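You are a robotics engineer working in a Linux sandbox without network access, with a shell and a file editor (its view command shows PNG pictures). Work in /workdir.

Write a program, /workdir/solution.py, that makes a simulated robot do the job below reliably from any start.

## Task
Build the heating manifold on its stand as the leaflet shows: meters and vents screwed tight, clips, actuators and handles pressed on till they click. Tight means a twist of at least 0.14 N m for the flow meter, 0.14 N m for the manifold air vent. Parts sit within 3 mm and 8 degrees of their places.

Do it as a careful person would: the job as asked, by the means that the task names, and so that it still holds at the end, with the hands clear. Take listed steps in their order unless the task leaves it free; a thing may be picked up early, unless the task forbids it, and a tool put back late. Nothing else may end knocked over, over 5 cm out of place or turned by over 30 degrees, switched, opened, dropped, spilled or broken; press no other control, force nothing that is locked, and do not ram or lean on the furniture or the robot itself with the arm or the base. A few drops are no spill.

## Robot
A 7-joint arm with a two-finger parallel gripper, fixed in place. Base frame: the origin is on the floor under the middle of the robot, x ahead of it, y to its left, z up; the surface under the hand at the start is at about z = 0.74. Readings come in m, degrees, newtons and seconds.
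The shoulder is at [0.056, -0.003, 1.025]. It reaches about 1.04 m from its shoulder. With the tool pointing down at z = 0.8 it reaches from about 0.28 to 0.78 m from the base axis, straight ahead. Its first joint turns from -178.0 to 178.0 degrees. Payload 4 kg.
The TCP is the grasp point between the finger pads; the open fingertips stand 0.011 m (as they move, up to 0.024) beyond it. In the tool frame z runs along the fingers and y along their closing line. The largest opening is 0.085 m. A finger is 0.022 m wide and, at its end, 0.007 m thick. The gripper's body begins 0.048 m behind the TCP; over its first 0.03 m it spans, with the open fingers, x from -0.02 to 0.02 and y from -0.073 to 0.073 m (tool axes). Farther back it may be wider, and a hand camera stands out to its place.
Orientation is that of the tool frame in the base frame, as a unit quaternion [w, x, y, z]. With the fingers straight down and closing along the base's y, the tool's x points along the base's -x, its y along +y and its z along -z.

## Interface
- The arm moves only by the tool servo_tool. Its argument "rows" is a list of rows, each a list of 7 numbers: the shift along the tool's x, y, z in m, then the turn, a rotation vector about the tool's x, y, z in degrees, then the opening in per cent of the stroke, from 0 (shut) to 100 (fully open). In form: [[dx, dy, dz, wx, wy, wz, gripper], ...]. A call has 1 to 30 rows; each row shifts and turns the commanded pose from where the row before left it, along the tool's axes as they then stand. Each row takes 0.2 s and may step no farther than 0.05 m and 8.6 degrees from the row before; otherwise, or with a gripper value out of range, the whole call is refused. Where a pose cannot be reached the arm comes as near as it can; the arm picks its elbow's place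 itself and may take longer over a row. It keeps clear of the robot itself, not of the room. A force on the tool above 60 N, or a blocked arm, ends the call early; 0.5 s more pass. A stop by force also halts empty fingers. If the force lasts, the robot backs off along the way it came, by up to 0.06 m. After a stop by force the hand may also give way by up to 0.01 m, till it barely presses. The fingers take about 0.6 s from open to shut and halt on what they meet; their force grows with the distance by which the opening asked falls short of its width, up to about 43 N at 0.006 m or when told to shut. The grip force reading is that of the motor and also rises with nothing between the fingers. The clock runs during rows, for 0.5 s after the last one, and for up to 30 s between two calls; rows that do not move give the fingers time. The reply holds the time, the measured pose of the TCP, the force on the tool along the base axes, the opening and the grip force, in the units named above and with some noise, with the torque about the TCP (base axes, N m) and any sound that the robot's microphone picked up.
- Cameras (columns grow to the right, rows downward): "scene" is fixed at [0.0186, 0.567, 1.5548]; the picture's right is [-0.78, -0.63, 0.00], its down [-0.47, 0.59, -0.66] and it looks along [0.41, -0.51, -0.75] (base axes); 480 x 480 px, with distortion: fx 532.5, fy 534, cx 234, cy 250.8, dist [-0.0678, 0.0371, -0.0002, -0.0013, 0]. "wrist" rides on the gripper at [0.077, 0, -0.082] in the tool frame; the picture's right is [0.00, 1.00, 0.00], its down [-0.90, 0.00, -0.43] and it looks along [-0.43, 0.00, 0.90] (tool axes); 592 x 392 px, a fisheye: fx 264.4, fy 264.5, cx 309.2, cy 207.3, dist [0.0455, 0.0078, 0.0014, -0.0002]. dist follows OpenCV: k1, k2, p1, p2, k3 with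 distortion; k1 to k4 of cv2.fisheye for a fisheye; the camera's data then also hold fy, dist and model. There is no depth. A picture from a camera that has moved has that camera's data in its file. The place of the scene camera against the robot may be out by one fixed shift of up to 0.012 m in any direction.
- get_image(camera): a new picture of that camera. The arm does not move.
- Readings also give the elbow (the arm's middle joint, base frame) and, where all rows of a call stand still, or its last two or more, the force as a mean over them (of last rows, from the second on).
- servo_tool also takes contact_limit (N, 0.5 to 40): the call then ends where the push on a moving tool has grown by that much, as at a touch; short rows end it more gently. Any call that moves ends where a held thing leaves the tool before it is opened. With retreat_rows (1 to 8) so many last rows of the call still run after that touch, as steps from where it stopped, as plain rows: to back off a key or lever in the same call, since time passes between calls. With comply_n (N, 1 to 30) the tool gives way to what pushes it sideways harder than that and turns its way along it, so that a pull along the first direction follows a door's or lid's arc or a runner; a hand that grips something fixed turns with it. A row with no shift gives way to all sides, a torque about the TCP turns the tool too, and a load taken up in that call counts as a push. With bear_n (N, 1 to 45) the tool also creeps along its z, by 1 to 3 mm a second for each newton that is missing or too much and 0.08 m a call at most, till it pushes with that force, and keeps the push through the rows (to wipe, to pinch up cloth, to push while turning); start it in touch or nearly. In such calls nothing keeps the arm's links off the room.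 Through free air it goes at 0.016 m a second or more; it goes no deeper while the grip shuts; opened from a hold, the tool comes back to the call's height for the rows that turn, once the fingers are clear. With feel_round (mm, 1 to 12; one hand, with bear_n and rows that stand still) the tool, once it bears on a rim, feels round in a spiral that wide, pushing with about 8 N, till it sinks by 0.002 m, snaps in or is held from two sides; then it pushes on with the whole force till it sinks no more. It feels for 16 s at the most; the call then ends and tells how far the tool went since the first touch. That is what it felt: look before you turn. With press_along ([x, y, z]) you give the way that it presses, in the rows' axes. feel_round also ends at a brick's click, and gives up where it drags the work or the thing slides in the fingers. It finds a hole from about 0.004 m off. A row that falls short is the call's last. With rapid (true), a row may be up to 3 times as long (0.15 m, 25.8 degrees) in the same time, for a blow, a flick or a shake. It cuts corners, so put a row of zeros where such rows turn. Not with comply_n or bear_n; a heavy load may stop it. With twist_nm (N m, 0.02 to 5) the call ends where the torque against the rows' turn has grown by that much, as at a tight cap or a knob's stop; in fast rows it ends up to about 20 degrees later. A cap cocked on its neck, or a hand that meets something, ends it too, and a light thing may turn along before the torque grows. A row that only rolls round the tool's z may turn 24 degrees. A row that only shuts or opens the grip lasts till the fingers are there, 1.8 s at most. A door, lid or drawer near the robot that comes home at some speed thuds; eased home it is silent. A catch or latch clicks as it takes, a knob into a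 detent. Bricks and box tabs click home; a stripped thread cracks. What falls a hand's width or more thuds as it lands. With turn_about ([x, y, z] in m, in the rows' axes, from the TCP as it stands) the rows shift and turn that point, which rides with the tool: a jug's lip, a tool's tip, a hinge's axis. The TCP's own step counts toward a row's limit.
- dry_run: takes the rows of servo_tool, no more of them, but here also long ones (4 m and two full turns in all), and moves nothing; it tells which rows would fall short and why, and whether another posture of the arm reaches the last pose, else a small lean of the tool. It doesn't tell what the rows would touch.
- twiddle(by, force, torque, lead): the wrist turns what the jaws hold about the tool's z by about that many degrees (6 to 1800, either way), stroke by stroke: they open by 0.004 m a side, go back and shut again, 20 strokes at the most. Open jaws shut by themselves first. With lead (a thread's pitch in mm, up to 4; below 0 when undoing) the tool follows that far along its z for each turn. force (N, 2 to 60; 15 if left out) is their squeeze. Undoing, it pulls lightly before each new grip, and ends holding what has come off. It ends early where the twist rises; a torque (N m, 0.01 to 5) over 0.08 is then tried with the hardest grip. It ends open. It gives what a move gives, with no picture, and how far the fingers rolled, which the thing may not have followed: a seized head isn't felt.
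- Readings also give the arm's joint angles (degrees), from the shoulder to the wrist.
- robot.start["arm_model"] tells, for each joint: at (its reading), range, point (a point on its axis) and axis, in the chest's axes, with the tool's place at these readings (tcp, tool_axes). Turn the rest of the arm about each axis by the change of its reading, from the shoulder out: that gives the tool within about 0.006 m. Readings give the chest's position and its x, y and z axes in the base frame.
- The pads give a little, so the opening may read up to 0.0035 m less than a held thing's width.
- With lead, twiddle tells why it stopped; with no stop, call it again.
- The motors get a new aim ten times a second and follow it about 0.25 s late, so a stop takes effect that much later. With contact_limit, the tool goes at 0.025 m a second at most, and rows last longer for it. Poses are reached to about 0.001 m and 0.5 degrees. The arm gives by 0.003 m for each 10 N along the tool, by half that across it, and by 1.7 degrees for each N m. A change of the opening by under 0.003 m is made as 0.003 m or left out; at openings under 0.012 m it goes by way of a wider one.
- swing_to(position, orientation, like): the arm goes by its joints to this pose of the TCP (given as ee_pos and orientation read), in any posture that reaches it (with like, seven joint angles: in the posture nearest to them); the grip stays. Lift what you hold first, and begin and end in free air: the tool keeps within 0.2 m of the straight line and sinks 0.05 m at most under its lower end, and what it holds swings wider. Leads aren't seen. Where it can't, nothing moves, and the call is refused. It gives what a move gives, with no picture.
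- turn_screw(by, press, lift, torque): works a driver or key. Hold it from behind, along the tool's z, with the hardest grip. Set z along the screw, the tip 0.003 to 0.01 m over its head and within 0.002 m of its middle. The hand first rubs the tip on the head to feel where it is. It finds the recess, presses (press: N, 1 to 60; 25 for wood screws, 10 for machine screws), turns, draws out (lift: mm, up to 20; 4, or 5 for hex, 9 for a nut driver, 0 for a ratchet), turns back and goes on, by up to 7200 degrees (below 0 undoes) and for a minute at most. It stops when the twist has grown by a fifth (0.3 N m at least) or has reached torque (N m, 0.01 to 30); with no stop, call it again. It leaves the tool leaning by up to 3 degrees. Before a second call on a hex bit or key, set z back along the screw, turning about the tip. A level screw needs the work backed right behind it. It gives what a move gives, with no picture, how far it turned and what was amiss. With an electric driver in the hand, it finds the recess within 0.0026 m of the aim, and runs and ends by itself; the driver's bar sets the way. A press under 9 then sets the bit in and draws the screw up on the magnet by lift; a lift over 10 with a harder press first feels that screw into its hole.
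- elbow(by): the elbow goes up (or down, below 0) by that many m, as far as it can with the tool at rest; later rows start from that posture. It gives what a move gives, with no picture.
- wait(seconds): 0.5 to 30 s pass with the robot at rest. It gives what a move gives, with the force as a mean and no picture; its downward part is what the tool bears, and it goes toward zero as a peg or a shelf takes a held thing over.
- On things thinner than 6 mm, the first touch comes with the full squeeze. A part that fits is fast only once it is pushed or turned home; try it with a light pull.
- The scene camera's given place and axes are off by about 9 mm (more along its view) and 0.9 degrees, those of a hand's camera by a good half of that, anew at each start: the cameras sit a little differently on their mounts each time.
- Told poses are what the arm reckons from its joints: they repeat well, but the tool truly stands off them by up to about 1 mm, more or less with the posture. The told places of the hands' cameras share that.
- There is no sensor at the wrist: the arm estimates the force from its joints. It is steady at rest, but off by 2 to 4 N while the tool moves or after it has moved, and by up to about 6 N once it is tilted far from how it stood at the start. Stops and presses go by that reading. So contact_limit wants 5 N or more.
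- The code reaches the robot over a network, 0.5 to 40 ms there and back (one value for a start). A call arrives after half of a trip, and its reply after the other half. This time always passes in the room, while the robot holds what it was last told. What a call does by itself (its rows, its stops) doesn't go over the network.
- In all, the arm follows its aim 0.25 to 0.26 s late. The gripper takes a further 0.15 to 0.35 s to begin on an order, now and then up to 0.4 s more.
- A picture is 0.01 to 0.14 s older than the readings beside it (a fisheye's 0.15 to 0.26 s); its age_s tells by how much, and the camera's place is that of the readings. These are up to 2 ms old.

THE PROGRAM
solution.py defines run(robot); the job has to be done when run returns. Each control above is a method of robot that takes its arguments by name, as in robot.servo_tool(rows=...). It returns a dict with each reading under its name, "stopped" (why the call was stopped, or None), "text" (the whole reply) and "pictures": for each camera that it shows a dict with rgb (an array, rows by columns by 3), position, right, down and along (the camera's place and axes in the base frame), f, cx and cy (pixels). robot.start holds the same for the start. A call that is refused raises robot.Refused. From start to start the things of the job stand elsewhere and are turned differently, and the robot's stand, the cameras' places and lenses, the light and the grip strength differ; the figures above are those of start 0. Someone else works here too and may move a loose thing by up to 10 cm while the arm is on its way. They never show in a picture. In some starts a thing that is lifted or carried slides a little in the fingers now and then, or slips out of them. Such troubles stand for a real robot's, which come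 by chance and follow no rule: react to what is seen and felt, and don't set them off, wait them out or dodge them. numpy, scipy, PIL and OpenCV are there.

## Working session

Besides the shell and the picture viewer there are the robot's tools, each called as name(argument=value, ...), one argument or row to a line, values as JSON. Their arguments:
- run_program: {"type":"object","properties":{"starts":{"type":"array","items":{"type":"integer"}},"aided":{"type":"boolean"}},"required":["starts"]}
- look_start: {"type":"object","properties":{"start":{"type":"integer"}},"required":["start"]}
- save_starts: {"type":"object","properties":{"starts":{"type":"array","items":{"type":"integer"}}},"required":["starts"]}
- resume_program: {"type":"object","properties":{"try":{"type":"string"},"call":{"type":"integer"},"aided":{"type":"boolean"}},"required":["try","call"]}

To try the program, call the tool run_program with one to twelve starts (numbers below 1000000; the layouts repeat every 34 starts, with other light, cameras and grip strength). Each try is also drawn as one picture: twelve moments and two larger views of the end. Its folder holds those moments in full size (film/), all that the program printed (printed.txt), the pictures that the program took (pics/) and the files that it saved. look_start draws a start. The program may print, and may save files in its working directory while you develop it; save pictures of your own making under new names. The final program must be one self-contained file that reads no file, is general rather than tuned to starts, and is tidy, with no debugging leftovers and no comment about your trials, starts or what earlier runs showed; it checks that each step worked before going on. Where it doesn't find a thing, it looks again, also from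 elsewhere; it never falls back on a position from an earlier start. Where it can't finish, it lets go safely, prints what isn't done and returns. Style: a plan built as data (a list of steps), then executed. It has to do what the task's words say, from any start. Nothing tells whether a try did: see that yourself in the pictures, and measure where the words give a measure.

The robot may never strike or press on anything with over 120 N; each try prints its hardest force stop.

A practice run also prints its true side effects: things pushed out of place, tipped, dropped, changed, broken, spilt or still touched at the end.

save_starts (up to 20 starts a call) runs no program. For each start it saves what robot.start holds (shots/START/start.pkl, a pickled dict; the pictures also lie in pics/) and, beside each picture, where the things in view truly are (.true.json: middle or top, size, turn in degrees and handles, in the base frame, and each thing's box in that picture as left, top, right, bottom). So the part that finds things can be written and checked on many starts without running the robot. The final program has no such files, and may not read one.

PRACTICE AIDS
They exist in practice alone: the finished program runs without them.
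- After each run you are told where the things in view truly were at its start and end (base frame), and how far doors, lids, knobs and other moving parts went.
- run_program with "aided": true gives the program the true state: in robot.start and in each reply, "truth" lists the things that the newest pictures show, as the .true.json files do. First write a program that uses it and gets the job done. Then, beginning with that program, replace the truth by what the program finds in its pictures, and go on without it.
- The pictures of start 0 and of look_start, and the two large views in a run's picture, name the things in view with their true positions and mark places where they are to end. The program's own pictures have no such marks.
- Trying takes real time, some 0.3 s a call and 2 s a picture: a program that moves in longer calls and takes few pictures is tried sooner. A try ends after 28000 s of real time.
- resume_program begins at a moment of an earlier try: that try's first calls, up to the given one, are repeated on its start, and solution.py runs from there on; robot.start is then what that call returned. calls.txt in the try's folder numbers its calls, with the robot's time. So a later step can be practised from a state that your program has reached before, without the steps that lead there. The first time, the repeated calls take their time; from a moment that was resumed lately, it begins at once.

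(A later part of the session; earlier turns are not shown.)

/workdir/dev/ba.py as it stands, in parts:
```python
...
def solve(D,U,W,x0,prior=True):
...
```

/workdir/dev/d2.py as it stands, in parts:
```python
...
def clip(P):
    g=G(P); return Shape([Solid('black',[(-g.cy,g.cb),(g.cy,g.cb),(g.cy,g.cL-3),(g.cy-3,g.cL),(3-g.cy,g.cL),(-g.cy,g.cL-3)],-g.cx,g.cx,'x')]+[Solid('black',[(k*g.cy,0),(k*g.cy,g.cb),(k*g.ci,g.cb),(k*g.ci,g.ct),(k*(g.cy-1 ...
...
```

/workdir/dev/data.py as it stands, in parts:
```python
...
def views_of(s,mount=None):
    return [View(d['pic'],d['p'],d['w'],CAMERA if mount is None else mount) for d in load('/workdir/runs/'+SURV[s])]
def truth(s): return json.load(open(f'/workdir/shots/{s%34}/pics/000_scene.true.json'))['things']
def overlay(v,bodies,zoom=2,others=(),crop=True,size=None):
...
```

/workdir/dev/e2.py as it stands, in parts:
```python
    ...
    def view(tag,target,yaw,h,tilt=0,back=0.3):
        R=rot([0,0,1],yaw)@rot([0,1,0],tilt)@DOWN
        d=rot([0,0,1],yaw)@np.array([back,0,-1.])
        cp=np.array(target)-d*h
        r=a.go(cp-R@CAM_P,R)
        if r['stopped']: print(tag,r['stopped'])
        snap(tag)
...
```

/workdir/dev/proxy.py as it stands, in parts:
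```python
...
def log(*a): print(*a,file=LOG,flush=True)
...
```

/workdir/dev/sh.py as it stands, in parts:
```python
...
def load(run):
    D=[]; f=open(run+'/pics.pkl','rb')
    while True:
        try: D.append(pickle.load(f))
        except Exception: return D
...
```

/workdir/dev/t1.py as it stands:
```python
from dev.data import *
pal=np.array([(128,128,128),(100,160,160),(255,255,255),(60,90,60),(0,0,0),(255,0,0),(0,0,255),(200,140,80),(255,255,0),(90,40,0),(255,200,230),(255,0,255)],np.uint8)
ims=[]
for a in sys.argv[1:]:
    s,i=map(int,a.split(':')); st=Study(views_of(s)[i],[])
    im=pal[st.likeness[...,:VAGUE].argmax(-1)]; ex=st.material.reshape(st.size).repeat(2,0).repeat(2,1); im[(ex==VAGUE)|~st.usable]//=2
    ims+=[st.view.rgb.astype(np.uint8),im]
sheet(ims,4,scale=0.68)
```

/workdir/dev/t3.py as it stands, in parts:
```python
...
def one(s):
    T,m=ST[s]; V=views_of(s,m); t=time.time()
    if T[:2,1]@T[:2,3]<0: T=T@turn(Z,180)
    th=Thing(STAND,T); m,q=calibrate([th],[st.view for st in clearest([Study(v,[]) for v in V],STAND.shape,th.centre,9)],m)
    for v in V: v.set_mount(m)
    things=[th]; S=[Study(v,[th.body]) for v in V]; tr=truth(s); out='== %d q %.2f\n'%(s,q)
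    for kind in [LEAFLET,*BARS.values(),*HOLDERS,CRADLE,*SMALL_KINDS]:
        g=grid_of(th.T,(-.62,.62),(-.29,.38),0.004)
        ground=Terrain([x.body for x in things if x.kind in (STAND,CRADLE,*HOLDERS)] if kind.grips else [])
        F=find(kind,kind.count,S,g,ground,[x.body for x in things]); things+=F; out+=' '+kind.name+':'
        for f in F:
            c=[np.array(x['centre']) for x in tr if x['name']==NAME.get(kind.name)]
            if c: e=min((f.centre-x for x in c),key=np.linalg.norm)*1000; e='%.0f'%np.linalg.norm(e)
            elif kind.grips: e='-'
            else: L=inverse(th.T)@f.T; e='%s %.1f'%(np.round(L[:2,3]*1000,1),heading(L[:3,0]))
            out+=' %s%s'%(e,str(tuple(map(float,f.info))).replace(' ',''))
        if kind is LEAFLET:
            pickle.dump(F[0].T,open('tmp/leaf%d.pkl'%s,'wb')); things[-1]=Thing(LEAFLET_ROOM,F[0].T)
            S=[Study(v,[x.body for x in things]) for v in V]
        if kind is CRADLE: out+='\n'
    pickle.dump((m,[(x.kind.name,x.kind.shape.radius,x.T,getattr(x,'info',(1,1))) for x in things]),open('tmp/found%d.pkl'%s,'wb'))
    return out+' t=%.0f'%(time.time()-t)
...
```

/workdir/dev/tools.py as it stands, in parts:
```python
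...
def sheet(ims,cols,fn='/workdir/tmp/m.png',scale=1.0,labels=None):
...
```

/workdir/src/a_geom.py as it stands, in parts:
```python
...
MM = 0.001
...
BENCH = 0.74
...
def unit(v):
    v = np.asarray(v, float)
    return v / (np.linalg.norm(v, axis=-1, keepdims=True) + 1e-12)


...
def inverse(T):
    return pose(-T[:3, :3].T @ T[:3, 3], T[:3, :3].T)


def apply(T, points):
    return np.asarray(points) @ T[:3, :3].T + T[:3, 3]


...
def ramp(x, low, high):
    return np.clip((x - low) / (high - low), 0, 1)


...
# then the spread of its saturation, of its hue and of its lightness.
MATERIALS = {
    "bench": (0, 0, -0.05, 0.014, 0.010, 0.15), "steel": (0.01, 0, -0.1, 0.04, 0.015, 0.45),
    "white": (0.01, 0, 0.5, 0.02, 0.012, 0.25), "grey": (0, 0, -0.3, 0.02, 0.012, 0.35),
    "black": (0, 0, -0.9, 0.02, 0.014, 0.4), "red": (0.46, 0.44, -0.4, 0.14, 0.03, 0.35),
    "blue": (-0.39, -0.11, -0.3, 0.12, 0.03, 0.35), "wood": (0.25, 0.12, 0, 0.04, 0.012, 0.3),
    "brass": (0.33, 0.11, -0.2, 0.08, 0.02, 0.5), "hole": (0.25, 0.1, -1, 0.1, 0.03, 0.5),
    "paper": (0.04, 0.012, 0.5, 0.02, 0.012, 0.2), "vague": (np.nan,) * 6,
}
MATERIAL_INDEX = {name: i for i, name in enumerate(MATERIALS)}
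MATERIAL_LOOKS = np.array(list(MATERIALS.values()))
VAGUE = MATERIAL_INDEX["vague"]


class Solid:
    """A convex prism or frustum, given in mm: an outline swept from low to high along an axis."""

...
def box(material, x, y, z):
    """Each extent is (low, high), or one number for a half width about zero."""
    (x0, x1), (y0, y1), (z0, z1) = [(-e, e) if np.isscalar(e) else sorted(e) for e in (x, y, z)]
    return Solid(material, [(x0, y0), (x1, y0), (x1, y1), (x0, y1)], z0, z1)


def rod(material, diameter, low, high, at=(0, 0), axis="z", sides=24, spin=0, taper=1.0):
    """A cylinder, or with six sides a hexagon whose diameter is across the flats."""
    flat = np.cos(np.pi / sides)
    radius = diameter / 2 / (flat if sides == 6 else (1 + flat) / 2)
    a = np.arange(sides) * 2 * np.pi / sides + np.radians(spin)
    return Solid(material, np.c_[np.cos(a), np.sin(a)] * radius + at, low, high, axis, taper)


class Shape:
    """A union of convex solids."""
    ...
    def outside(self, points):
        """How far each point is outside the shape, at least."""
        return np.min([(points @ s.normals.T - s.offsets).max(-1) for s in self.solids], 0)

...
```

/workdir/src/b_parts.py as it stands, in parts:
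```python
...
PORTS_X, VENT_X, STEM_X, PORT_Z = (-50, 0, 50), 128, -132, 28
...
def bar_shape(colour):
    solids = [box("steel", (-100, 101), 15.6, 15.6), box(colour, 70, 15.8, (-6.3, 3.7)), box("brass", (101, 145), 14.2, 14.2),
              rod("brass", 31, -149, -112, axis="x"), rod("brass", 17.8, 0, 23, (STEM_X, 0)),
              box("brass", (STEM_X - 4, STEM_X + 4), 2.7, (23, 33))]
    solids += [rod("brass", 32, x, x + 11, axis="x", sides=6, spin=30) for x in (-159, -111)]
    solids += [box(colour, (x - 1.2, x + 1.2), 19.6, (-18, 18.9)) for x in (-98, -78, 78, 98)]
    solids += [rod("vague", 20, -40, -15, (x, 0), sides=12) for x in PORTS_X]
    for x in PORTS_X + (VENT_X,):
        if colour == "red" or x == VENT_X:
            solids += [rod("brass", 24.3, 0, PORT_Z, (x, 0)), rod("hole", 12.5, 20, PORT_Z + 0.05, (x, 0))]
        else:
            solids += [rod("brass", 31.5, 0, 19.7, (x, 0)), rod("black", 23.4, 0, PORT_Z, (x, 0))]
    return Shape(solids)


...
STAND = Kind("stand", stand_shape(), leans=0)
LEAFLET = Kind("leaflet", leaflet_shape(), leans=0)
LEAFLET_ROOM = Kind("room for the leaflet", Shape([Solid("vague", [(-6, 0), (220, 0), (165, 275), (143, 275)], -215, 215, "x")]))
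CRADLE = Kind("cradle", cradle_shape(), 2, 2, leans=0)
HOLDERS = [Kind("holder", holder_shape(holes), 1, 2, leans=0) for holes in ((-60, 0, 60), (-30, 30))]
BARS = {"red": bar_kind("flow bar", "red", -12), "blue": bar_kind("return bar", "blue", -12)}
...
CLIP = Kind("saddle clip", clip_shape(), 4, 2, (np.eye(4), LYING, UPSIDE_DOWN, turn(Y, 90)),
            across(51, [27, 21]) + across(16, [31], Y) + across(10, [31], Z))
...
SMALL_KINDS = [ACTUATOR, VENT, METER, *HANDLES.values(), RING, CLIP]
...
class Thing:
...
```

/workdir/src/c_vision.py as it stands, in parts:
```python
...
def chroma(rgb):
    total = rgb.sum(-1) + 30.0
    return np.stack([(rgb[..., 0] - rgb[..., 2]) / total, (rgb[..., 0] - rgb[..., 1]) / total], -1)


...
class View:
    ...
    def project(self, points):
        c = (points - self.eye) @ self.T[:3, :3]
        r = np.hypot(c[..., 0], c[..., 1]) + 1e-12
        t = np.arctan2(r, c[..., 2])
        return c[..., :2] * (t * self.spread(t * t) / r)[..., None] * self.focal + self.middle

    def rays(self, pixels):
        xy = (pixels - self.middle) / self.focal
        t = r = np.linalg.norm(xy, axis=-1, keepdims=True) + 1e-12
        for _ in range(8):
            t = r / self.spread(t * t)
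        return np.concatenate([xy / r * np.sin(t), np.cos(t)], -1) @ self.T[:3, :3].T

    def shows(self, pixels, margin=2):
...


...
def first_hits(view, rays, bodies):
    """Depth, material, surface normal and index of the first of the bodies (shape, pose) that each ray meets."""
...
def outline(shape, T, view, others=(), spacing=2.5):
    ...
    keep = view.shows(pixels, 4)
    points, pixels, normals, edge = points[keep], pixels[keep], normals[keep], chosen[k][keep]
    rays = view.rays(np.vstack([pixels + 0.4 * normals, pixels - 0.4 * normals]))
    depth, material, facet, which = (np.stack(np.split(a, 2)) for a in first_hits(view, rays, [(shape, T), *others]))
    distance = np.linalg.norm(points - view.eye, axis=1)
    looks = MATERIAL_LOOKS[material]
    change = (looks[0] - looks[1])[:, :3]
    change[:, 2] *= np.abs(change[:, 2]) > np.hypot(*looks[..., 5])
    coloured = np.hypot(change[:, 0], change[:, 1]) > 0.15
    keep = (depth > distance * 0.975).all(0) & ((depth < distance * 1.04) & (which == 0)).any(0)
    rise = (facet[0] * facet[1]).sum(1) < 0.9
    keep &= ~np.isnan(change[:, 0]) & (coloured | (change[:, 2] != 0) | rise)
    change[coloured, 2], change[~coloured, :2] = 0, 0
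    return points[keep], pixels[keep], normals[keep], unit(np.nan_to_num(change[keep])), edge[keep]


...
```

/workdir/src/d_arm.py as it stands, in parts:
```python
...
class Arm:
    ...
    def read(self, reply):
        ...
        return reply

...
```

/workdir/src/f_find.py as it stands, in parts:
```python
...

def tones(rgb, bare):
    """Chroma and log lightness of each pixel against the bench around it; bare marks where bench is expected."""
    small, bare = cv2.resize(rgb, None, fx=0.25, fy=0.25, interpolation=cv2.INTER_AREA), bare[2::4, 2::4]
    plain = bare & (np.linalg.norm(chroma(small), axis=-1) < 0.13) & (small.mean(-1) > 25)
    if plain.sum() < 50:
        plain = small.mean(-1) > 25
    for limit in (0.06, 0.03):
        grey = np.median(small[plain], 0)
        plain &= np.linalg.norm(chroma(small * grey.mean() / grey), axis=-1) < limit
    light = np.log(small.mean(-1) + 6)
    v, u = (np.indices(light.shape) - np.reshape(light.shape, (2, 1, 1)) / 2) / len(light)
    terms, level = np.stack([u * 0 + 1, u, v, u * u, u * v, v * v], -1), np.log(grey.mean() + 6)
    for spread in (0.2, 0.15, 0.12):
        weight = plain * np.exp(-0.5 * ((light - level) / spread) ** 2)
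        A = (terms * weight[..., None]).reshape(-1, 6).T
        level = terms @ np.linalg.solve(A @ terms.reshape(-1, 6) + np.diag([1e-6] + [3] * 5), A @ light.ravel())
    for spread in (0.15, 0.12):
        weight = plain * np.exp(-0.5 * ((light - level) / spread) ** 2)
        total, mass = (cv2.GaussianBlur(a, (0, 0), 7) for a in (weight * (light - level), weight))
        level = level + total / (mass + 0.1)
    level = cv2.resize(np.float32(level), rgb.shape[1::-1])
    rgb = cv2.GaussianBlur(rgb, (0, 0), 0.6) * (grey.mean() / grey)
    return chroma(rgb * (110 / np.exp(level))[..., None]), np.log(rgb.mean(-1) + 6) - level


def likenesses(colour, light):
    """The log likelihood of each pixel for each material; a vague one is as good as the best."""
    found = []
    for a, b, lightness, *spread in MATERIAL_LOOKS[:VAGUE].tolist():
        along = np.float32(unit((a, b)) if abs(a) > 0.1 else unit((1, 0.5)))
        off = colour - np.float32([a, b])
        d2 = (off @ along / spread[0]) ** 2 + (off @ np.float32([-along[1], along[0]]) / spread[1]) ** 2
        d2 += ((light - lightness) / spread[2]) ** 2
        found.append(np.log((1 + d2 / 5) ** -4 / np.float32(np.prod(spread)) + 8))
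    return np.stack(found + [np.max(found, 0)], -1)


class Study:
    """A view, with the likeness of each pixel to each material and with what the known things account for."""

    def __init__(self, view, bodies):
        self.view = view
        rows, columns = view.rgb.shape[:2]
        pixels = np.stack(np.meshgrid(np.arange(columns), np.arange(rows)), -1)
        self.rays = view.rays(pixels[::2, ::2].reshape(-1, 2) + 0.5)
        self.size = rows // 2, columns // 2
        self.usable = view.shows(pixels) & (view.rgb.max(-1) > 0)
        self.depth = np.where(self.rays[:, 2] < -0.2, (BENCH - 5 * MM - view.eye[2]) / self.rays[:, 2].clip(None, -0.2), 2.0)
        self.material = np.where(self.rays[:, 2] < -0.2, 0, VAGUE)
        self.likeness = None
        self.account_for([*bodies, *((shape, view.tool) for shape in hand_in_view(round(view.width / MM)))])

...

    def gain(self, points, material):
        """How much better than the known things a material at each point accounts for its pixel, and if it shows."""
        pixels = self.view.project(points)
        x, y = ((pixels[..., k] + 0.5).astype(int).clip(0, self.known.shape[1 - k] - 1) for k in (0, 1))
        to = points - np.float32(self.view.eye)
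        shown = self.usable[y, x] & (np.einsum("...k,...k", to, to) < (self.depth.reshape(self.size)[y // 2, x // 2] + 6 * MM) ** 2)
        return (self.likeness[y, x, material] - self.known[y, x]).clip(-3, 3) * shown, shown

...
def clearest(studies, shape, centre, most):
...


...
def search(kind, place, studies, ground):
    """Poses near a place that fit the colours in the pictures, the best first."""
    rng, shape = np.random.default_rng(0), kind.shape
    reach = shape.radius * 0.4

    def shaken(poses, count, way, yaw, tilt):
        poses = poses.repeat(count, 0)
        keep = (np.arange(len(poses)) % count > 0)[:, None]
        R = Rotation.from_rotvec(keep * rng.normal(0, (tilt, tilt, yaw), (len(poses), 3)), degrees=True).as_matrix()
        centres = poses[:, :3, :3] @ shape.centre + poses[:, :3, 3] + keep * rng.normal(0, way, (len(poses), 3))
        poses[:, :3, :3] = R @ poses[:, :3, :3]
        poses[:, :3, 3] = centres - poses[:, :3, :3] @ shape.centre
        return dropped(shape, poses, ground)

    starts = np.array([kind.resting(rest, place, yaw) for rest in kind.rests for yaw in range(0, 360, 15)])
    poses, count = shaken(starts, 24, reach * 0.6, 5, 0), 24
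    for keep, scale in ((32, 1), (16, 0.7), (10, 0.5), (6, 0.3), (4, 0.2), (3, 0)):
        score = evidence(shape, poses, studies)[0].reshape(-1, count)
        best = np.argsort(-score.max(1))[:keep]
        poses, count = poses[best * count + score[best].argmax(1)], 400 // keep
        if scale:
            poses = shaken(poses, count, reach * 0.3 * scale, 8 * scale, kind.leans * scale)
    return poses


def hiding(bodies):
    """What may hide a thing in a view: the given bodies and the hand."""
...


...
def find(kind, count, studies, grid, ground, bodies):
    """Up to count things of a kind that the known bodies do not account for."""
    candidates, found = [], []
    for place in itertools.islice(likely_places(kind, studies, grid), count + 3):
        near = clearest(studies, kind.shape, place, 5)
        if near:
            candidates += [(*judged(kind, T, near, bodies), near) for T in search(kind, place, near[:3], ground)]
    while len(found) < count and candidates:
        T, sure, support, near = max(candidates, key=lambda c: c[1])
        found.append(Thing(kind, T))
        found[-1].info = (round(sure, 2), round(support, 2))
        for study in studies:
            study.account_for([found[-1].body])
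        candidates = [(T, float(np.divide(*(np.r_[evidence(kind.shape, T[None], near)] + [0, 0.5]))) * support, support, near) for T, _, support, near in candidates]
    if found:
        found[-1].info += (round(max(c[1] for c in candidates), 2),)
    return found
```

View /workdir/tmp/m.png

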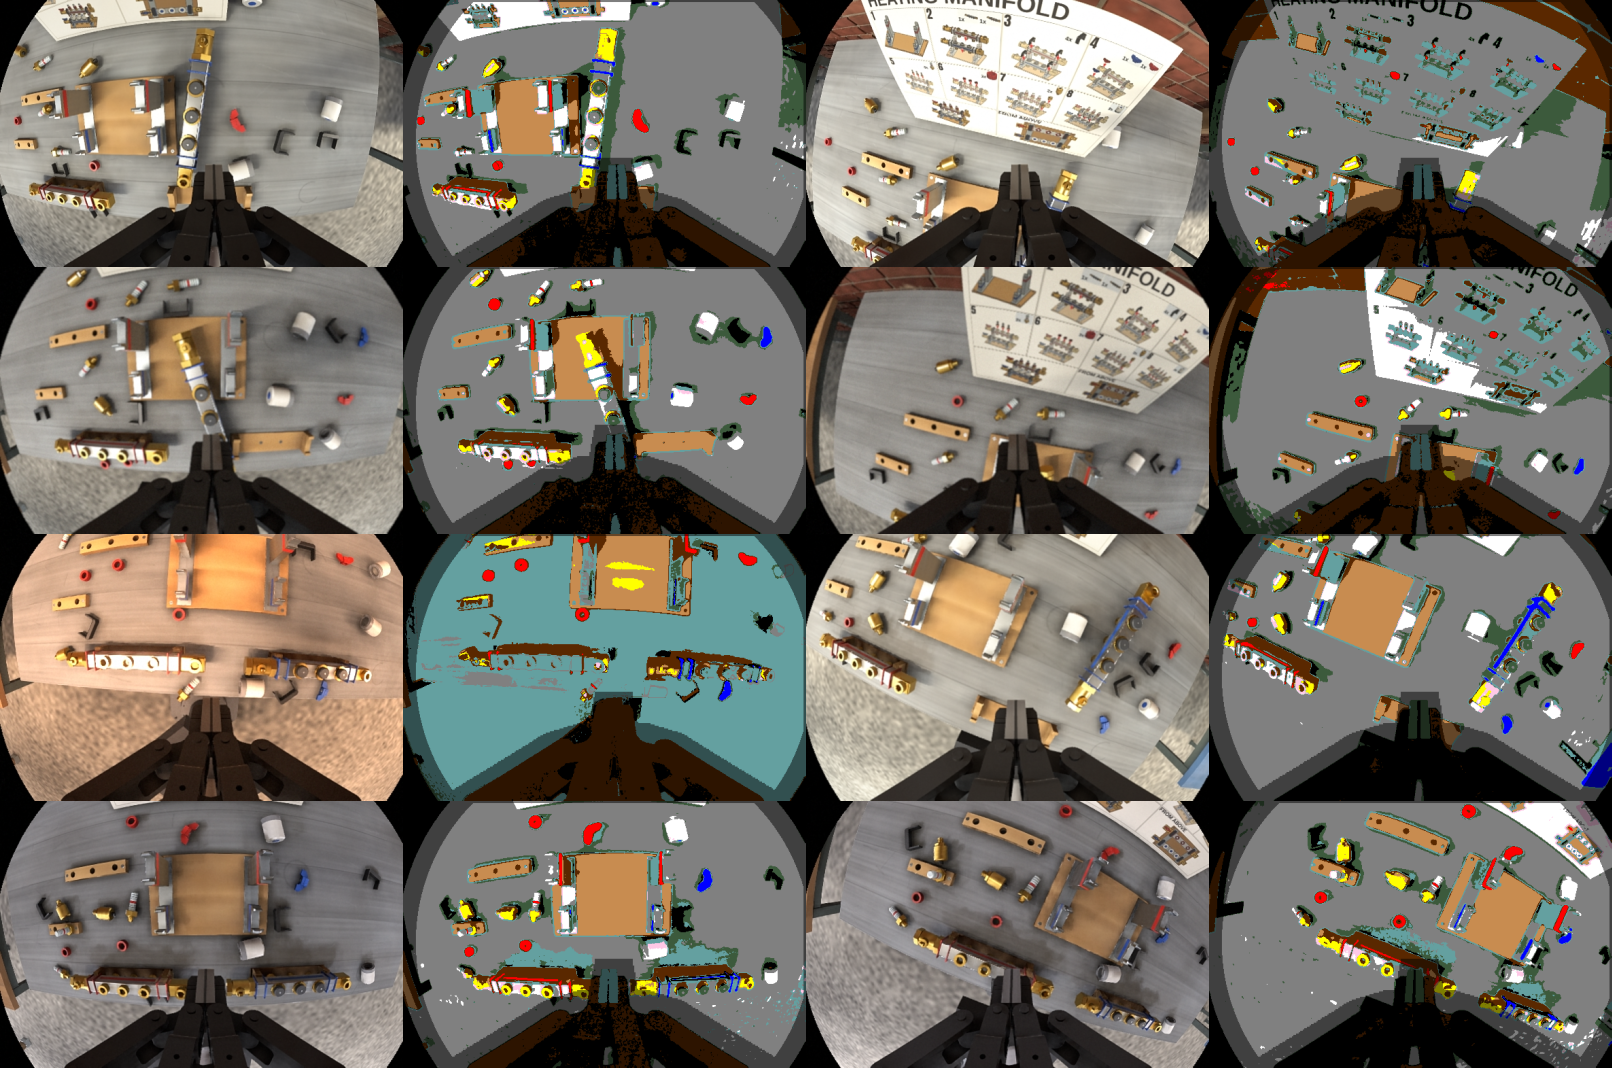

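```bash
cd /workdir && python3 - <<'E'
p='/workdir/src/f_find.py'; s=open(p).read()
old=s[s.index("def tones("):s.index("def likenesses")]
new='''def tones(rgb, bare, surely):
    """Chroma and log lightness of each pixel against the bench around it; masks tell where the bench may be bare."""
    small = cv2.resize(rgb, None, fx=0.25, fy=0.25, interpolation=cv2.INTER_AREA)
    light = np.log(small.mean(-1) + 6)
    bare, plain = bare[2::4, 2::4], surely[2::4, 2::4]
    plain = plain if plain.sum() > 200 else small.mean(-1) > 25
    grey = np.median(small[plain], 0)
    for limit in (0.06, 0.03):
        tint = np.linalg.norm(chroma(small * grey.mean() / grey), axis=-1)
        plain = plain & (tint <= max(limit, np.percentile(tint[plain], 20)))
        grey = np.median(small[plain], 0)
    v, u = (np.indices(light.shape) - np.reshape(light.shape, (2, 1, 1)) / 2) / len(light)
    terms, level = np.stack([u * 0 + 1, u, v, u * u, u * v, v * v], -1), np.log(grey.mean() + 6)
    for spread in (0.25, 0.2, 0.15):
        A = (terms * (plain * np.exp(-0.5 * ((light - level) / spread) ** 2))[..., None]).reshape(-1, 6).T
        level = terms @ np.linalg.solve(A @ terms.reshape(-1, 6) + np.diag([1e-6] + [5] * 5), A @ light.ravel())
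    for spread in (0.12, 0.1):
        weight = bare * (tint < 0.03) * np.exp(-0.5 * ((light - level) / spread) ** 2)
        total, mass = (cv2.GaussianBlur(a, (0, 0), 7) for a in (weight * (light - level), weight))
        level = level + total / (mass + 0.1)
    level = cv2.resize(np.float32(level), rgb.shape[1::-1])
    rgb = cv2.GaussianBlur(rgb, (0, 0), 0.6)
    balanced, glare = rgb * (grey.mean() / grey), 0.25 * ramp(rgb.mean(-1), 205, 250)
    return chroma(balanced * (110 / np.exp(level))[..., None]), np.log(balanced.mean(-1) + 6) - level + glare


'''
s=s.replace(old,new)
old=s[s.index("    def __init__(self, view, bodies):"):s.index("    def gain(")]
new='''    def __init__(self, view, bodies, stand=None):
        rows, columns = view.rgb.shape[:2]
        pixels = np.stack(np.meshgrid(np.arange(columns), np.arange(rows)), -1)
        self.view, self.rays = view, view.rays(pixels[::2, ::2].reshape(-1, 2) + 0.5)
        self.usable = view.shows(pixels)
        self.depth = (BENCH - view.eye[2]) / self.rays[:, 2].clip(None, -0.2)
        self.material = np.where(self.rays[:, 2] < -0.2, 0, VAGUE)
        surely = self.usable if stand is None else self.usable & self.picture(
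            BARE_BENCH.outside(apply(inverse(stand), view.eye + self.rays * self.depth[:, None])) < 0)
        self.render(hiding(bodies)(view))
        bare = self.usable & self.picture(self.material == 0)
        self.tones = tones(view.rgb, bare, bare & surely)
        self.likeness = likenesses(*self.tones)
        self.account_for([])

    def picture(self, values):
        return values.reshape(len(self.usable) // 2, -1).repeat(2, 0).repeat(2, 1)

    def render(self, bodies):
        depth, material, _, _ = first_hits(self.view, self.rays, bodies)
        self.material, self.depth = np.where(depth < self.depth, material, self.material), np.minimum(depth, self.depth)

    def account_for(self, bodies):
        self.render(bodies)
        expected, self.known = self.picture(self.material), np.zeros(self.usable.shape, np.float32)
        self.range = np.float32(self.picture(self.depth + 6 * MM) ** 2 * self.usable)
        for m in np.unique(self.material):
            np.maximum(self.known, self.likeness[..., m] * cv2.dilate(np.uint8(expected == m), np.ones((3, 3))), out=self.known)

'''
s=s.replace(old,new)
s=s.replace('''shown = self.usable[y, x] & (np.einsum("...k,...k", to, to) < (self.depth.reshape(self.size)[y // 2, x // 2] + 6 * MM) ** 2)''','''shown = np.einsum("...k,...k", to, to) < self.range[y, x]''')
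s=s.replace('''    reach = shape.radius * 0.4
''','''    extent = np.maximum(np.ptp(shape.corners, axis=0) / 2, 0.015)
''')
s=s.replace('''        centres = poses[:, :3, :3] @ shape.centre + poses[:, :3, 3] + keep * rng.normal(0, way, (len(poses), 3))''','''        centres = np.einsum("nij,nj->ni", poses[:, :3, :3], shape.centre + keep * rng.normal(0, way * extent, (len(poses), 3)))
        centres += poses[:, :3, 3]''')
s=s.replace("shaken(starts, 24, reach * 0.6, 5, 0)","shaken(starts, 24, 0.35, 5, 0)").replace("reach * 0.3 * scale, 8 * scale","0.22 * scale, 8 * scale")
s=s.replace("count + 3)","count + 4)")
open(p,'w').write(s)
p='/workdir/src/b_parts.py'; s=open(p).read()
s=s.replace('''LEAFLET = ''','''BARE_BENCH = Shape([box("bench", 620, (-260, 170), 20)])
LEAFLET = ''')
open(p,'w').write(s)
p='/workdir/dev/t3.py'; s=open(p).read()
s=s.replace("*HOLDERS,CRADLE,*SMALL","HOLDERS[0],CRADLE,HOLDERS[1],*SMALL").replace("if kind is CRADLE","if kind is HOLDERS[1]")
s=s.replace("Study(v,[th.body])","Study(v,[th.body],th.T)").replace("Study(v,[x.body for x in things])","Study(v,[x.body for x in things],th.T)")
s=s.replace("if kind is LEAFLET:","if kind is LEAFLET and F:")
open(p,'w').write(s)
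E
cat > dev/t5.py <<'E'
from dev.data import *
K={k.name+str(round(k.shape.radius,3)):k for k in [STAND,LEAFLET_ROOM,CRADLE,*HOLDERS,*BARS.values(),*SMALL_KINDS]}
acc={}
for s in map(int,sys.argv[1:]):
    m,F=pickle.load(open('tmp/found%d.pkl'%s,'rb')); V=views_of(s,m); stand=F[0][2]
    B=[(K[n+str(round(r,3))],T) for n,r,T,i in F if i[0]>.25 and i[1]>.42]
    for v in V:
        st=Study(v,[(k.shape,T) for k,T in B],stand); col,li=st.tones
        Bs=[(LEAFLET.shape if k is LEAFLET_ROOM else k.shape,T) for k,T in B]
        d,mat,n,w=first_hits(v,st.rays,hiding(Bs)(v)); hit=apply(inverse(stand),v.eye+st.rays*st.depth[:,None])
        f=np.dstack([col,li]); f=cv2.resize(f,None,fx=.5,fy=.5,interpolation=cv2.INTER_NEAREST).reshape(-1,3)
        lab=np.where(w<0,np.where(BARE_BENCH.outside(hit)<0,0,VAGUE),mat); ok=st.usable[::2,::2].ravel()&(st.rays[:,2]<-.55)
        for mi in range(VAGUE):
            for wi in np.unique(w[lab==mi]):
                nm=B[wi][0].name if 0<=wi<len(B) else ''
                acc.setdefault((list(MATERIALS)[mi],nm),{}).setdefault(s,[]).append(f[(lab==mi)&ok&(w==wi)])
for k in sorted(acc):
    a=np.vstack([np.vstack(x) for x in acc[k].values()])
    if len(a)<150: continue
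    md=np.median(a,0); al=unit(md[:2]) if abs(md[0])>.1 else unit((1,.5)); r=np.c_[(a[:,:2]-md[:2])@al,(a[:,:2]-md[:2])@[-al[1],al[0]],a[:,2]-md[2]]
    print('%-22s'%' '.join(k),len(a),np.round(md,3).tolist().__repr__()[:0],'%.3f %.3f %.2f'%tuple(md),'| %.3f %.3f %.2f'%tuple(np.percentile(abs(r),68,axis=0)),'L:',np.array([np.median(np.vstack(x)[:,2]) for x in acc[k].values() if len(np.vstack(x))]))
E
export OMP_NUM_THREADS=1 OPENBLAS_NUM_THREADS=1; python3 -m dev.t3 0 5 9 23 21 15 | cut -c1-400;  python3 -m dev.t5 0 5 9 23 21 15
```

```text
== 0 q 0.49
 leaflet: [ -3.3 198.1] -2.7(1.32,0.72,0.04) flow bar: 159(0.06,0.13,0.05) return bar: 2(0.56,0.61,0.04) holder: [-259.6   70.5] 0.0(2.02,0.79,0.52) cradle: [-185.1 -189.9] -180.0(1.62,0.65) [ 194.9 -189.8] 0.0(1.21,0.72,-0.01) holder: [-374.9  -59.6] -180.0(1.92,0.81,0.07)
 actuator: 3(1.09,0.68) 2(0.85,0.63) 11(0.54,0.4,0.05) air vent: 2(1.39,0.6) 189(1.18,0.57,-0.01) flow meter: 3(1.01,0.74) 2(0.92,0.74) 2(0.89,0.71,0.24) red handle: -(1.44,0.65,0.37) blue handle: -(1.66,0.67,0.0) lock ring: 2(1.73,0.75) 3(1.62,0.77) 2(0.97,0.77,-0.0) saddle clip: 2(1.2,0.56) 2(1.07,0.54) 2(1.04,0.45) 3(1.0,0.43,0.11) t=35
== 5 q 0.65
 leaflet: [ 20.4 205.8] -1.0(0.42,0.55,0.02) flow bar: 2(0.64,0.57,0.18) return bar: 1(0.63,0.58,-0.07) holder: [-260.1   70.1] -0.0(1.58,0.81,0.49) cradle: [-185.1 -190. ] -180.0(0.62,0.58) [-43.3  25.9] -69.8(-0.01,0.13,0.0) holder: [-375.1  -60.1] -179.8(0.96,0.8,0.03)
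 actuator: 1(0.77,0.62) 1(0.72,0.68) 8(0.56,0.33,-0.01) air vent: 1(1.08,0.66) 216(0.04,0.24,-0.02) flow meter: 1(0.65,0.71) 1(0.65,0.71) 1(0.35,0.75,0.03) red handle: -(1.44,0.74,0.39) blue handle: -(0.09,0.2,0.0) lock ring: 0(1.42,0.81) 1(1.39,0.82) 1(0.98,0.79,-0.0) saddle clip: 1(0.98,0.6) 92(0.36,0.24) 256(0.15,0.09) 281(0.11,0.18,0.1) t=34
== 9 q 0.46
 leaflet: [ 24.7 227.4] -1.5(0.37,0.22,0.05) flow bar: 2(0.52,0.46,0.06) return bar: 1(0.24,0.42,0.04) holder: [-259.7   70.2] -179.9(1.87,0.74,0.49) cradle: [ 195.2 -189.5] -180.0(1.4,0.59) [-184.7 -189.9] 0.2(0.3,0.45,-0.0) holder: [-374.4  -59.7] -179.9(1.71,0.75,-0.02)
 actuator: 9(0.78,0.53) 0(0.71,0.58) 1(0.68,0.57,0.14) air vent: 318(1.01,0.53) 1(0.81,0.48,-0.01) flow meter: 1(0.76,0.61) 0(0.64,0.61) 1(0.64,0.63,0.1) red handle: -(1.32,0.64,0.21) blue handle: -(1.48,0.58,0.0) lock ring: 1(1.27,0.72) 1(0.96,0.67) 1(0.87,0.71,-0.0) saddle clip: 1(0.91,0.39) 1(0.69,0.43) 78(0.23,0.14) 211(0.16,0.08,0.09) t=30
== 23 q 0.58
 leaflet: [  0.5 213.2] 0.2(1.38,0.74,0.01) flow bar: 3(0.78,0.55,0.29) return bar: 3(0.44,0.53,-0.0) holder: [-259.3   70.6] 0.0(2.01,0.78,0.32) cradle: [-184.9 -189.6] 0.2(0.4,0.42) [ 194.9 -189.1] -179.9(0.24,0.41,-0.02) holder: [-374.6  -59.2] 0.1(1.23,0.62,-0.0)
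 actuator: 4(1.38,0.77) 5(1.26,0.71) 6(0.58,0.51,-0.06) air vent: 5(1.17,0.53) 127(1.12,0.54,0.01) flow meter: 4(0.84,0.72) 4(0.64,0.66) 5(0.38,0.57,-0.03) red handle: -(1.33,0.59,0.2) blue handle: -(1.44,0.58,-0.01) lock ring: 5(1.4,0.68) 5(1.24,0.76) 4(1.21,0.74,-0.0) saddle clip: 6(1.11,0.46) 12(0.35,0.16) 19(0.33,0.16) 20(0.22,0.18,0.03) t=31
== 21 q 0.64
 leaflet: flow bar: 2(0.54,0.53,0.17) return bar: 2(0.5,0.55,0.23) holder: [-260.    70.5] 0.1(0.84,0.71,0.36) cradle: [ 194.7 -189.3] -179.9(0.52,0.56) [-185.  -189.9] -180.0(0.47,0.54,0.09) holder: [-375.1  -59.9] -179.9(0.29,0.7,0.17)
 actuator: 1(0.4,0.65) 9(0.04,0.39) 12(-0.05,0.31,-0.06) air vent: 335(1.23,0.65) 2(0.72,0.6,-0.03) flow meter: 3(0.55,0.73) 1(0.2,0.64) 192(0.04,0.21,0.02) red handle: -(1.61,0.69,0.42) blue handle: -(1.73,0.7,0.0) lock ring: 2(1.6,0.81) 1(1.47,0.78) 1(1.34,0.75,-0.0) saddle clip: 2(1.4,0.7) 2(1.09,0.6) 360(0.83,0.39) 2(0.71,0.58,0.3) t=24
== 15 q 0.64
 leaflet: [131.3 316. ] -153.4(0.08,0.23,0.05) flow bar: 2(0.49,0.53,0.07) return bar: 2(0.26,0.57,0.11) holder: [-259.7   70.4] 0.3(1.4,0.76,0.84) cradle: [ 194.8 -190. ] 179.9(1.22,0.65) [-185.  -189.8] 0.0(0.53,0.46,0.12) holder: [-374.9  -59.6] -0.3(1.0,0.79,0.0)
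 actuator: 2(0.67,0.63) 9(0.53,0.53) 10(0.38,0.27,-0.07) air vent: 100(1.04,0.61) 2(0.89,0.59,0.13) flow meter: 1(0.94,0.74) 2(0.57,0.6) 146(0.2,0.43,-0.0) red handle: -(1.64,0.71,0.74) blue handle: -(1.47,0.7,-0.01) lock ring: 2(1.29,0.79) 2(0.66,0.73) 2(0.0,0.77,0.0) saddle clip: 2(1.2,0.52) 2(1.12,0.64) 2(1.02,0.5) 263(0.17,0.18,0.04) t=27
bench                  861007  -0.000 -0.000 -0.00 | 0.008 0.001 0.06 L: [-0.    0.   -0.   -0.01 -0.   -0.  ]
black air vent         261  0.044 0.022 -0.90 | 0.046 0.005 0.36 L: [-0.84 -0.87 -0.56 -1.09 -1.1  -0.41]
black return bar       4068  0.005 0.005 -0.39 | 0.032 0.004 0.28 L: [-0.29 -0.45 -0.47 -0.46 -0.33]
black saddle clip      7327  0.011 0.006 -0.82 | 0.015 0.003 0.41 L: [-0.82 -0.74 -0.9  -0.87 -0.86 -0.77]
blue actuator          186  -0.114 -0.025 -0.27 | 0.109 0.006 0.27 L: [-0.27 -0.31 -0.11 -0.13 -0.2  -0.46]
blue blue handle       2057  -0.272 -0.074 -0.20 | 0.086 0.006 0.19 L: [-0.2  -0.23 -0.21 -0.16 -0.2 ]
blue return bar        3507  -0.148 -0.032 -0.39 | 0.111 0.014 0.32 L: [-0.51 -0.43 -0.84 -0.43 -0.16]
blue stand             1922  -0.138 -0.023 -0.36 | 0.114 0.014 0.18 L: [-0.39 -0.44 -0.45 -0.22 -0.4  -0.3 ]
brass air vent         6242  0.225 0.074 -0.32 | 0.093 0.015 0.42 L: [-0.34 -0.39 -0.31 -0.26 -0.38 -0.33]
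brass flow bar         12367  0.212 0.071 -0.33 | 0.123 0.019 0.45 L: [-0.38 -0.29 -0.4  -0.31 -0.3 ]
brass flow meter       4578  0.209 0.072 -0.35 | 0.091 0.010 0.36 L: [-0.3  -0.45 -0.31 -0.34 -0.43 -0.3 ]
brass return bar       11440  0.218 0.075 -0.33 | 0.109 0.015 0.36 L: [-0.28 -0.32 -0.41 -0.45 -0.23]
grey actuator          3832  0.001 0.003 -0.04 | 0.016 0.002 0.34 L: [ 0.08 -0.04 -0.16  0.04 -0.01 -0.05]
hole flow bar          1151  0.224 0.078 -0.65 | 0.160 0.017 0.53 L: [-0.51 -0.61 -1.07 -0.52 -0.66]
hole holder            1985  0.213 0.098 -0.83 | 0.068 0.006 0.56 L: [-0.96 -0.81 -0.63 -0.98 -0.81 -0.76]
hole return bar        299  0.370 0.154 -0.90 | 0.109 0.021 0.50 L: [-0.88 -0.91 -1.16 -0.95 -0.65]
paper room for the leaflet 168930  0.020 0.005 0.56 | 0.028 0.003 0.28 L: [0.58 0.58 0.48 0.6  0.92]
red flow bar           3356  0.195 0.163 -0.54 | 0.124 0.016 0.37 L: [-0.55 -0.61 -0.69 -0.53 -0.46]
red flow meter         558  0.108 0.103 -0.07 | 0.096 0.006 0.28 L: [-0.18 -0.2   0.06 -0.12 -0.08 -0.01]
red lock ring          3004  0.276 0.263 -0.39 | 0.157 0.004 0.30 L: [-0.38 -0.37 -0.37 -0.4  -0.42 -0.42]
red red handle         2638  0.357 0.344 -0.31 | 0.140 0.004 0.19 L: [-0.24 -0.2  -0.34 -0.36 -0.38 -0.29]
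red stand              2729  0.314 0.288 -0.32 | 0.151 0.011 0.19 L: [-0.26 -0.49 -0.34 -0.19 -0.4  -0.34]
steel flow bar         12286  0.043 0.024 -0.25 | 0.073 0.010 0.52 L: [-0.25 -0.3  -0.32 -0.15 -0.21]
steel return bar       11803  0.001 0.003 -0.18 | 0.055 0.010 0.40 L: [-0.05 -0.27 -0.09 -0.24 -0.16]
steel stand            43661  0.027 0.014 -0.25 | 0.052 0.004 0.27 L: [-0.24 -0.31 -0.27 -0.23 -0.3  -0.19]
white actuator         10636  0.009 0.004 0.56 | 0.019 0.002 0.22 L: [0.57 0.63 0.46 0.57 0.59 0.62]
white flow meter       3826  -0.007 -0.006 0.26 | 0.017 0.005 0.27 L: [0.25 0.27 0.28 0.22 0.2  0.3 ]
wood cradle            19013  0.180 0.086 -0.20 | 0.032 0.005 0.37 L: [-0.   -0.97 -0.16 -0.68 -0.3 ]
wood holder            25915  0.166 0.074 0.11 | 0.032 0.003 0.15 L: [0.17 0.08 0.11 0.14 0.05 0.06]
wood stand             81787  0.183 0.083 -0.01 | 0.025 0.005 0.19 L: [-0.21  0.01 -0.13  0.04  0.02  0.08]
```

```bash
cd /workdir && python3 - <<'E'
p='/workdir/src/a_geom.py'; s=open(p).read()
old=s[s.index('MATERIALS = {'):s.index('MATERIAL_INDEX')]
new='''MATERIALS = {
    "bench": (0, 0, -0.06, 0.013, 0.005, 0.15),
    "steel": (0.02, 0.011, -0.22, 0.055, 0.009, 0.4),
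    "white": (0.005, 0.002, 0.48, 0.02, 0.005, 0.27),
    "paper": (0.02, 0.005, 0.55, 0.025, 0.006, 0.28),
    "grey": (0.001, 0.003, -0.15, 0.018, 0.005, 0.34),
    "black": (0.011, 0.006, -0.85, 0.018, 0.005, 0.4),
    "red": (0.3, 0.285, -0.36, 0.14, 0.012, 0.27),
    "blue": (-0.23, -0.06, -0.28, 0.1, 0.012, 0.25),
    "wood": (0.18, 0.083, -0.04, 0.034, 0.007, 0.28),
    "brass": (0.23, 0.076, -0.3, 0.09, 0.014, 0.42),
    "hole": (0.22, 0.09, -0.85, 0.1, 0.014, 0.5),
    "vague": (np.nan,) * 6,
}
'''
s=s.replace(old,new); open(p,'w').write(s)
p='/workdir/src/b_parts.py'; s=open(p).read()
s=s.replace('rod("black", 23.4, 0, PORT_Z, (x, 0))','rod("grey", 23.4, 0, PORT_Z, (x, 0))'); open(p,'w').write(s)
p='/workdir/src/c_vision.py'; s=open(p).read()
s=s.replace("change[:, 1]) > 0.15","change[:, 1]) > 0.13"); open(p,'w').write(s)
p='/workdir/src/f_find.py'; s=open(p).read()
s=s.replace('''    balanced, glare = rgb * (grey.mean() / grey), 0.25 * ramp(rgb.mean(-1), 205, 250)
''','''    balanced, glare = rgb * (grey.mean() / grey), 0.25 * ramp(rgb.mean(-1), 205, 250)
    balanced += ramp(rgb, 232, 250) * (balanced.max(-1, keepdims=True) - balanced)
''')
open(p,'w').write(s)
p='/workdir/dev/t1.py'; s=open(p).read()
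s=s.replace("(255,255,255),(60,90,60)","(255,255,255),(255,200,230),(60,90,60)").replace("(90,40,0),(255,200,230)","(90,40,0)")
open(p,'w').write(s)
E
cat > dev/t6.py <<'E'
# show failures: start x y [nviews]
from dev.data import *
K={k.name+str(round(k.shape.radius,3)):k for k in [STAND,LEAFLET_ROOM,CRADLE,*HOLDERS,*BARS.values(),*SMALL_KINDS]}
NAME={'flow bar':'flow bar','return bar':'return bar','lock ring':'red lock ring','saddle clip':'saddle clip','flow meter':'flow meter','actuator':'valve actuator','air vent':'manifold air vent'}
ims=[];lab=[]
for s in map(int,sys.argv[1:]):
    m,F=pickle.load(open('tmp/found%d.pkl'%s,'rb')); V=views_of(s,m); th=[Thing(K[n+str(round(r,3))],T) for n,r,T,i in F]; S=[Study(v,[x.body for x in th if not x.kind.grips]) for v in V]
    for t in truth(s):
        c=np.array(t['centre']); e=min([np.linalg.norm(x.centre-c) for x in th if NAME.get(x.kind.name)==t['name']]+[1])
        if e>.0075:
            for st in clearest(S,CLIP.shape,c,3):
                v=st.view; im=overlay(v,[x.body for x in th if np.linalg.norm(x.centre-c)<.2],3,crop=False); u=(v.project(c)*3).astype(int); im=np.pad(im,((100,100),(100,100),(0,0)))[u[1]:u[1]+200,u[0]:u[0]+200]; ims.append(im); lab.append('%d %s'%(s,t['name'][-8:]))
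sheet(ims[:36],6,labels=lab)
E
export OMP_NUM_THREADS=1 OPENBLAS_NUM_THREADS=1; python3 -m dev.t3 0 5 9 23 21 6 | cut -c1-400 | grep -v '^ leaflet: .*(1' ;  python3 -m dev.t6 0 5 9 23 6
```

```text
== 0 q 0.49
 actuator: 3(1.26,0.68) 2(0.99,0.62) 11(0.6,0.42,0.08) air vent: 2(1.46,0.61) 189(1.33,0.56,0.18) flow meter: 3(1.23,0.74) 2(1.19,0.74) 2(1.13,0.72,0.14) red handle: -(1.72,0.66,0.43) blue handle: -(1.77,0.67,0.0) lock ring: 3(2.02,0.75) 2(1.93,0.74) 2(1.8,0.75,0.0) saddle clip: 2(1.21,0.55) 2(1.15,0.53) 3(1.01,0.42) 22(0.27,0.18,0.09) t=33
== 5 q 0.65
 actuator: 1(0.93,0.62) 1(0.88,0.68) 9(0.62,0.37,0.34) air vent: 1(1.46,0.66) 292(0.15,0.2,0.04) flow meter: 1(1.2,0.7) 1(1.01,0.71) 1(1.0,0.7,0.17) red handle: -(1.96,0.74,0.63) blue handle: -(0.21,0.36,0.1) lock ring: 1(2.19,0.81) 0(2.09,0.8) 1(1.96,0.77,0.01) saddle clip: 1(1.02,0.6) 254(0.3,0.16) 400(0.11,0.06) 185(0.1,0.08,0.08) t=33
== 9 q 0.46
 actuator: 1(0.96,0.6) 1(0.82,0.57) 0(0.81,0.59,0.12) air vent: 318(1.25,0.52) 1(1.09,0.48,0.06) flow meter: 1(1.06,0.61) 1(0.95,0.63) 0(0.92,0.6,0.05) red handle: -(1.68,0.63,0.41) blue handle: -(1.6,0.59,0.0) lock ring: 1(1.88,0.69) 1(1.66,0.67) 1(1.48,0.64,0.01) saddle clip: 1(0.91,0.39) 15(0.24,0.22) 78(0.23,0.14) 210(0.17,0.09,0.07) t=33
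== 23 q 0.58
 actuator: 4(1.5,0.77) 5(1.42,0.71) 7(0.64,0.52,-0.06) air vent: 5(1.29,0.52) 127(1.25,0.56,0.09) flow meter: 4(1.05,0.73) 4(0.87,0.66) 5(0.48,0.56,-0.02) red handle: -(1.61,0.59,0.35) blue handle: -(1.58,0.62,0.01) lock ring: 4(1.89,0.73) 5(1.86,0.72) 5(1.78,0.67,0.01) saddle clip: 25(0.35,0.19) 12(0.34,0.16) 19(0.34,0.15) 102(0.15,0.08,0.11) t=34
== 21 q 0.64
 actuator: 1(1.0,0.64) 1(0.68,0.59) 9(0.02,0.39,-0.04) air vent: 335(1.41,0.66) 2(1.03,0.6,0.01) flow meter: 3(0.89,0.73) 1(0.57,0.64) 191(0.11,0.19,0.05) red handle: -(1.85,0.71,0.61) blue handle: -(1.94,0.71,0.01) lock ring: 2(2.1,0.79) 1(2.08,0.78) 1(1.94,0.75,0.02) saddle clip: 2(1.53,0.7) 2(1.22,0.59) 2(0.84,0.58) 335(0.61,0.32,0.32) t=27
== 6 q 0.52
 actuator: 2(1.07,0.63) 2(0.96,0.61) 2(0.73,0.59,-0.06) air vent: 2(1.25,0.55) 128(1.22,0.54,0.07) flow meter: 3(1.19,0.66) 2(0.95,0.62) 2(0.75,0.6,-0.06) red handle: -(1.76,0.66,0.37) blue handle: -(1.76,0.64,0.0) lock ring: 2(1.87,0.72) 2(1.78,0.72) 1(1.64,0.69,0.01) saddle clip: 2(1.16,0.48) 239(0.32,0.13) 290(0.29,0.12) 298(0.09,0.1,0.07) t=33
```

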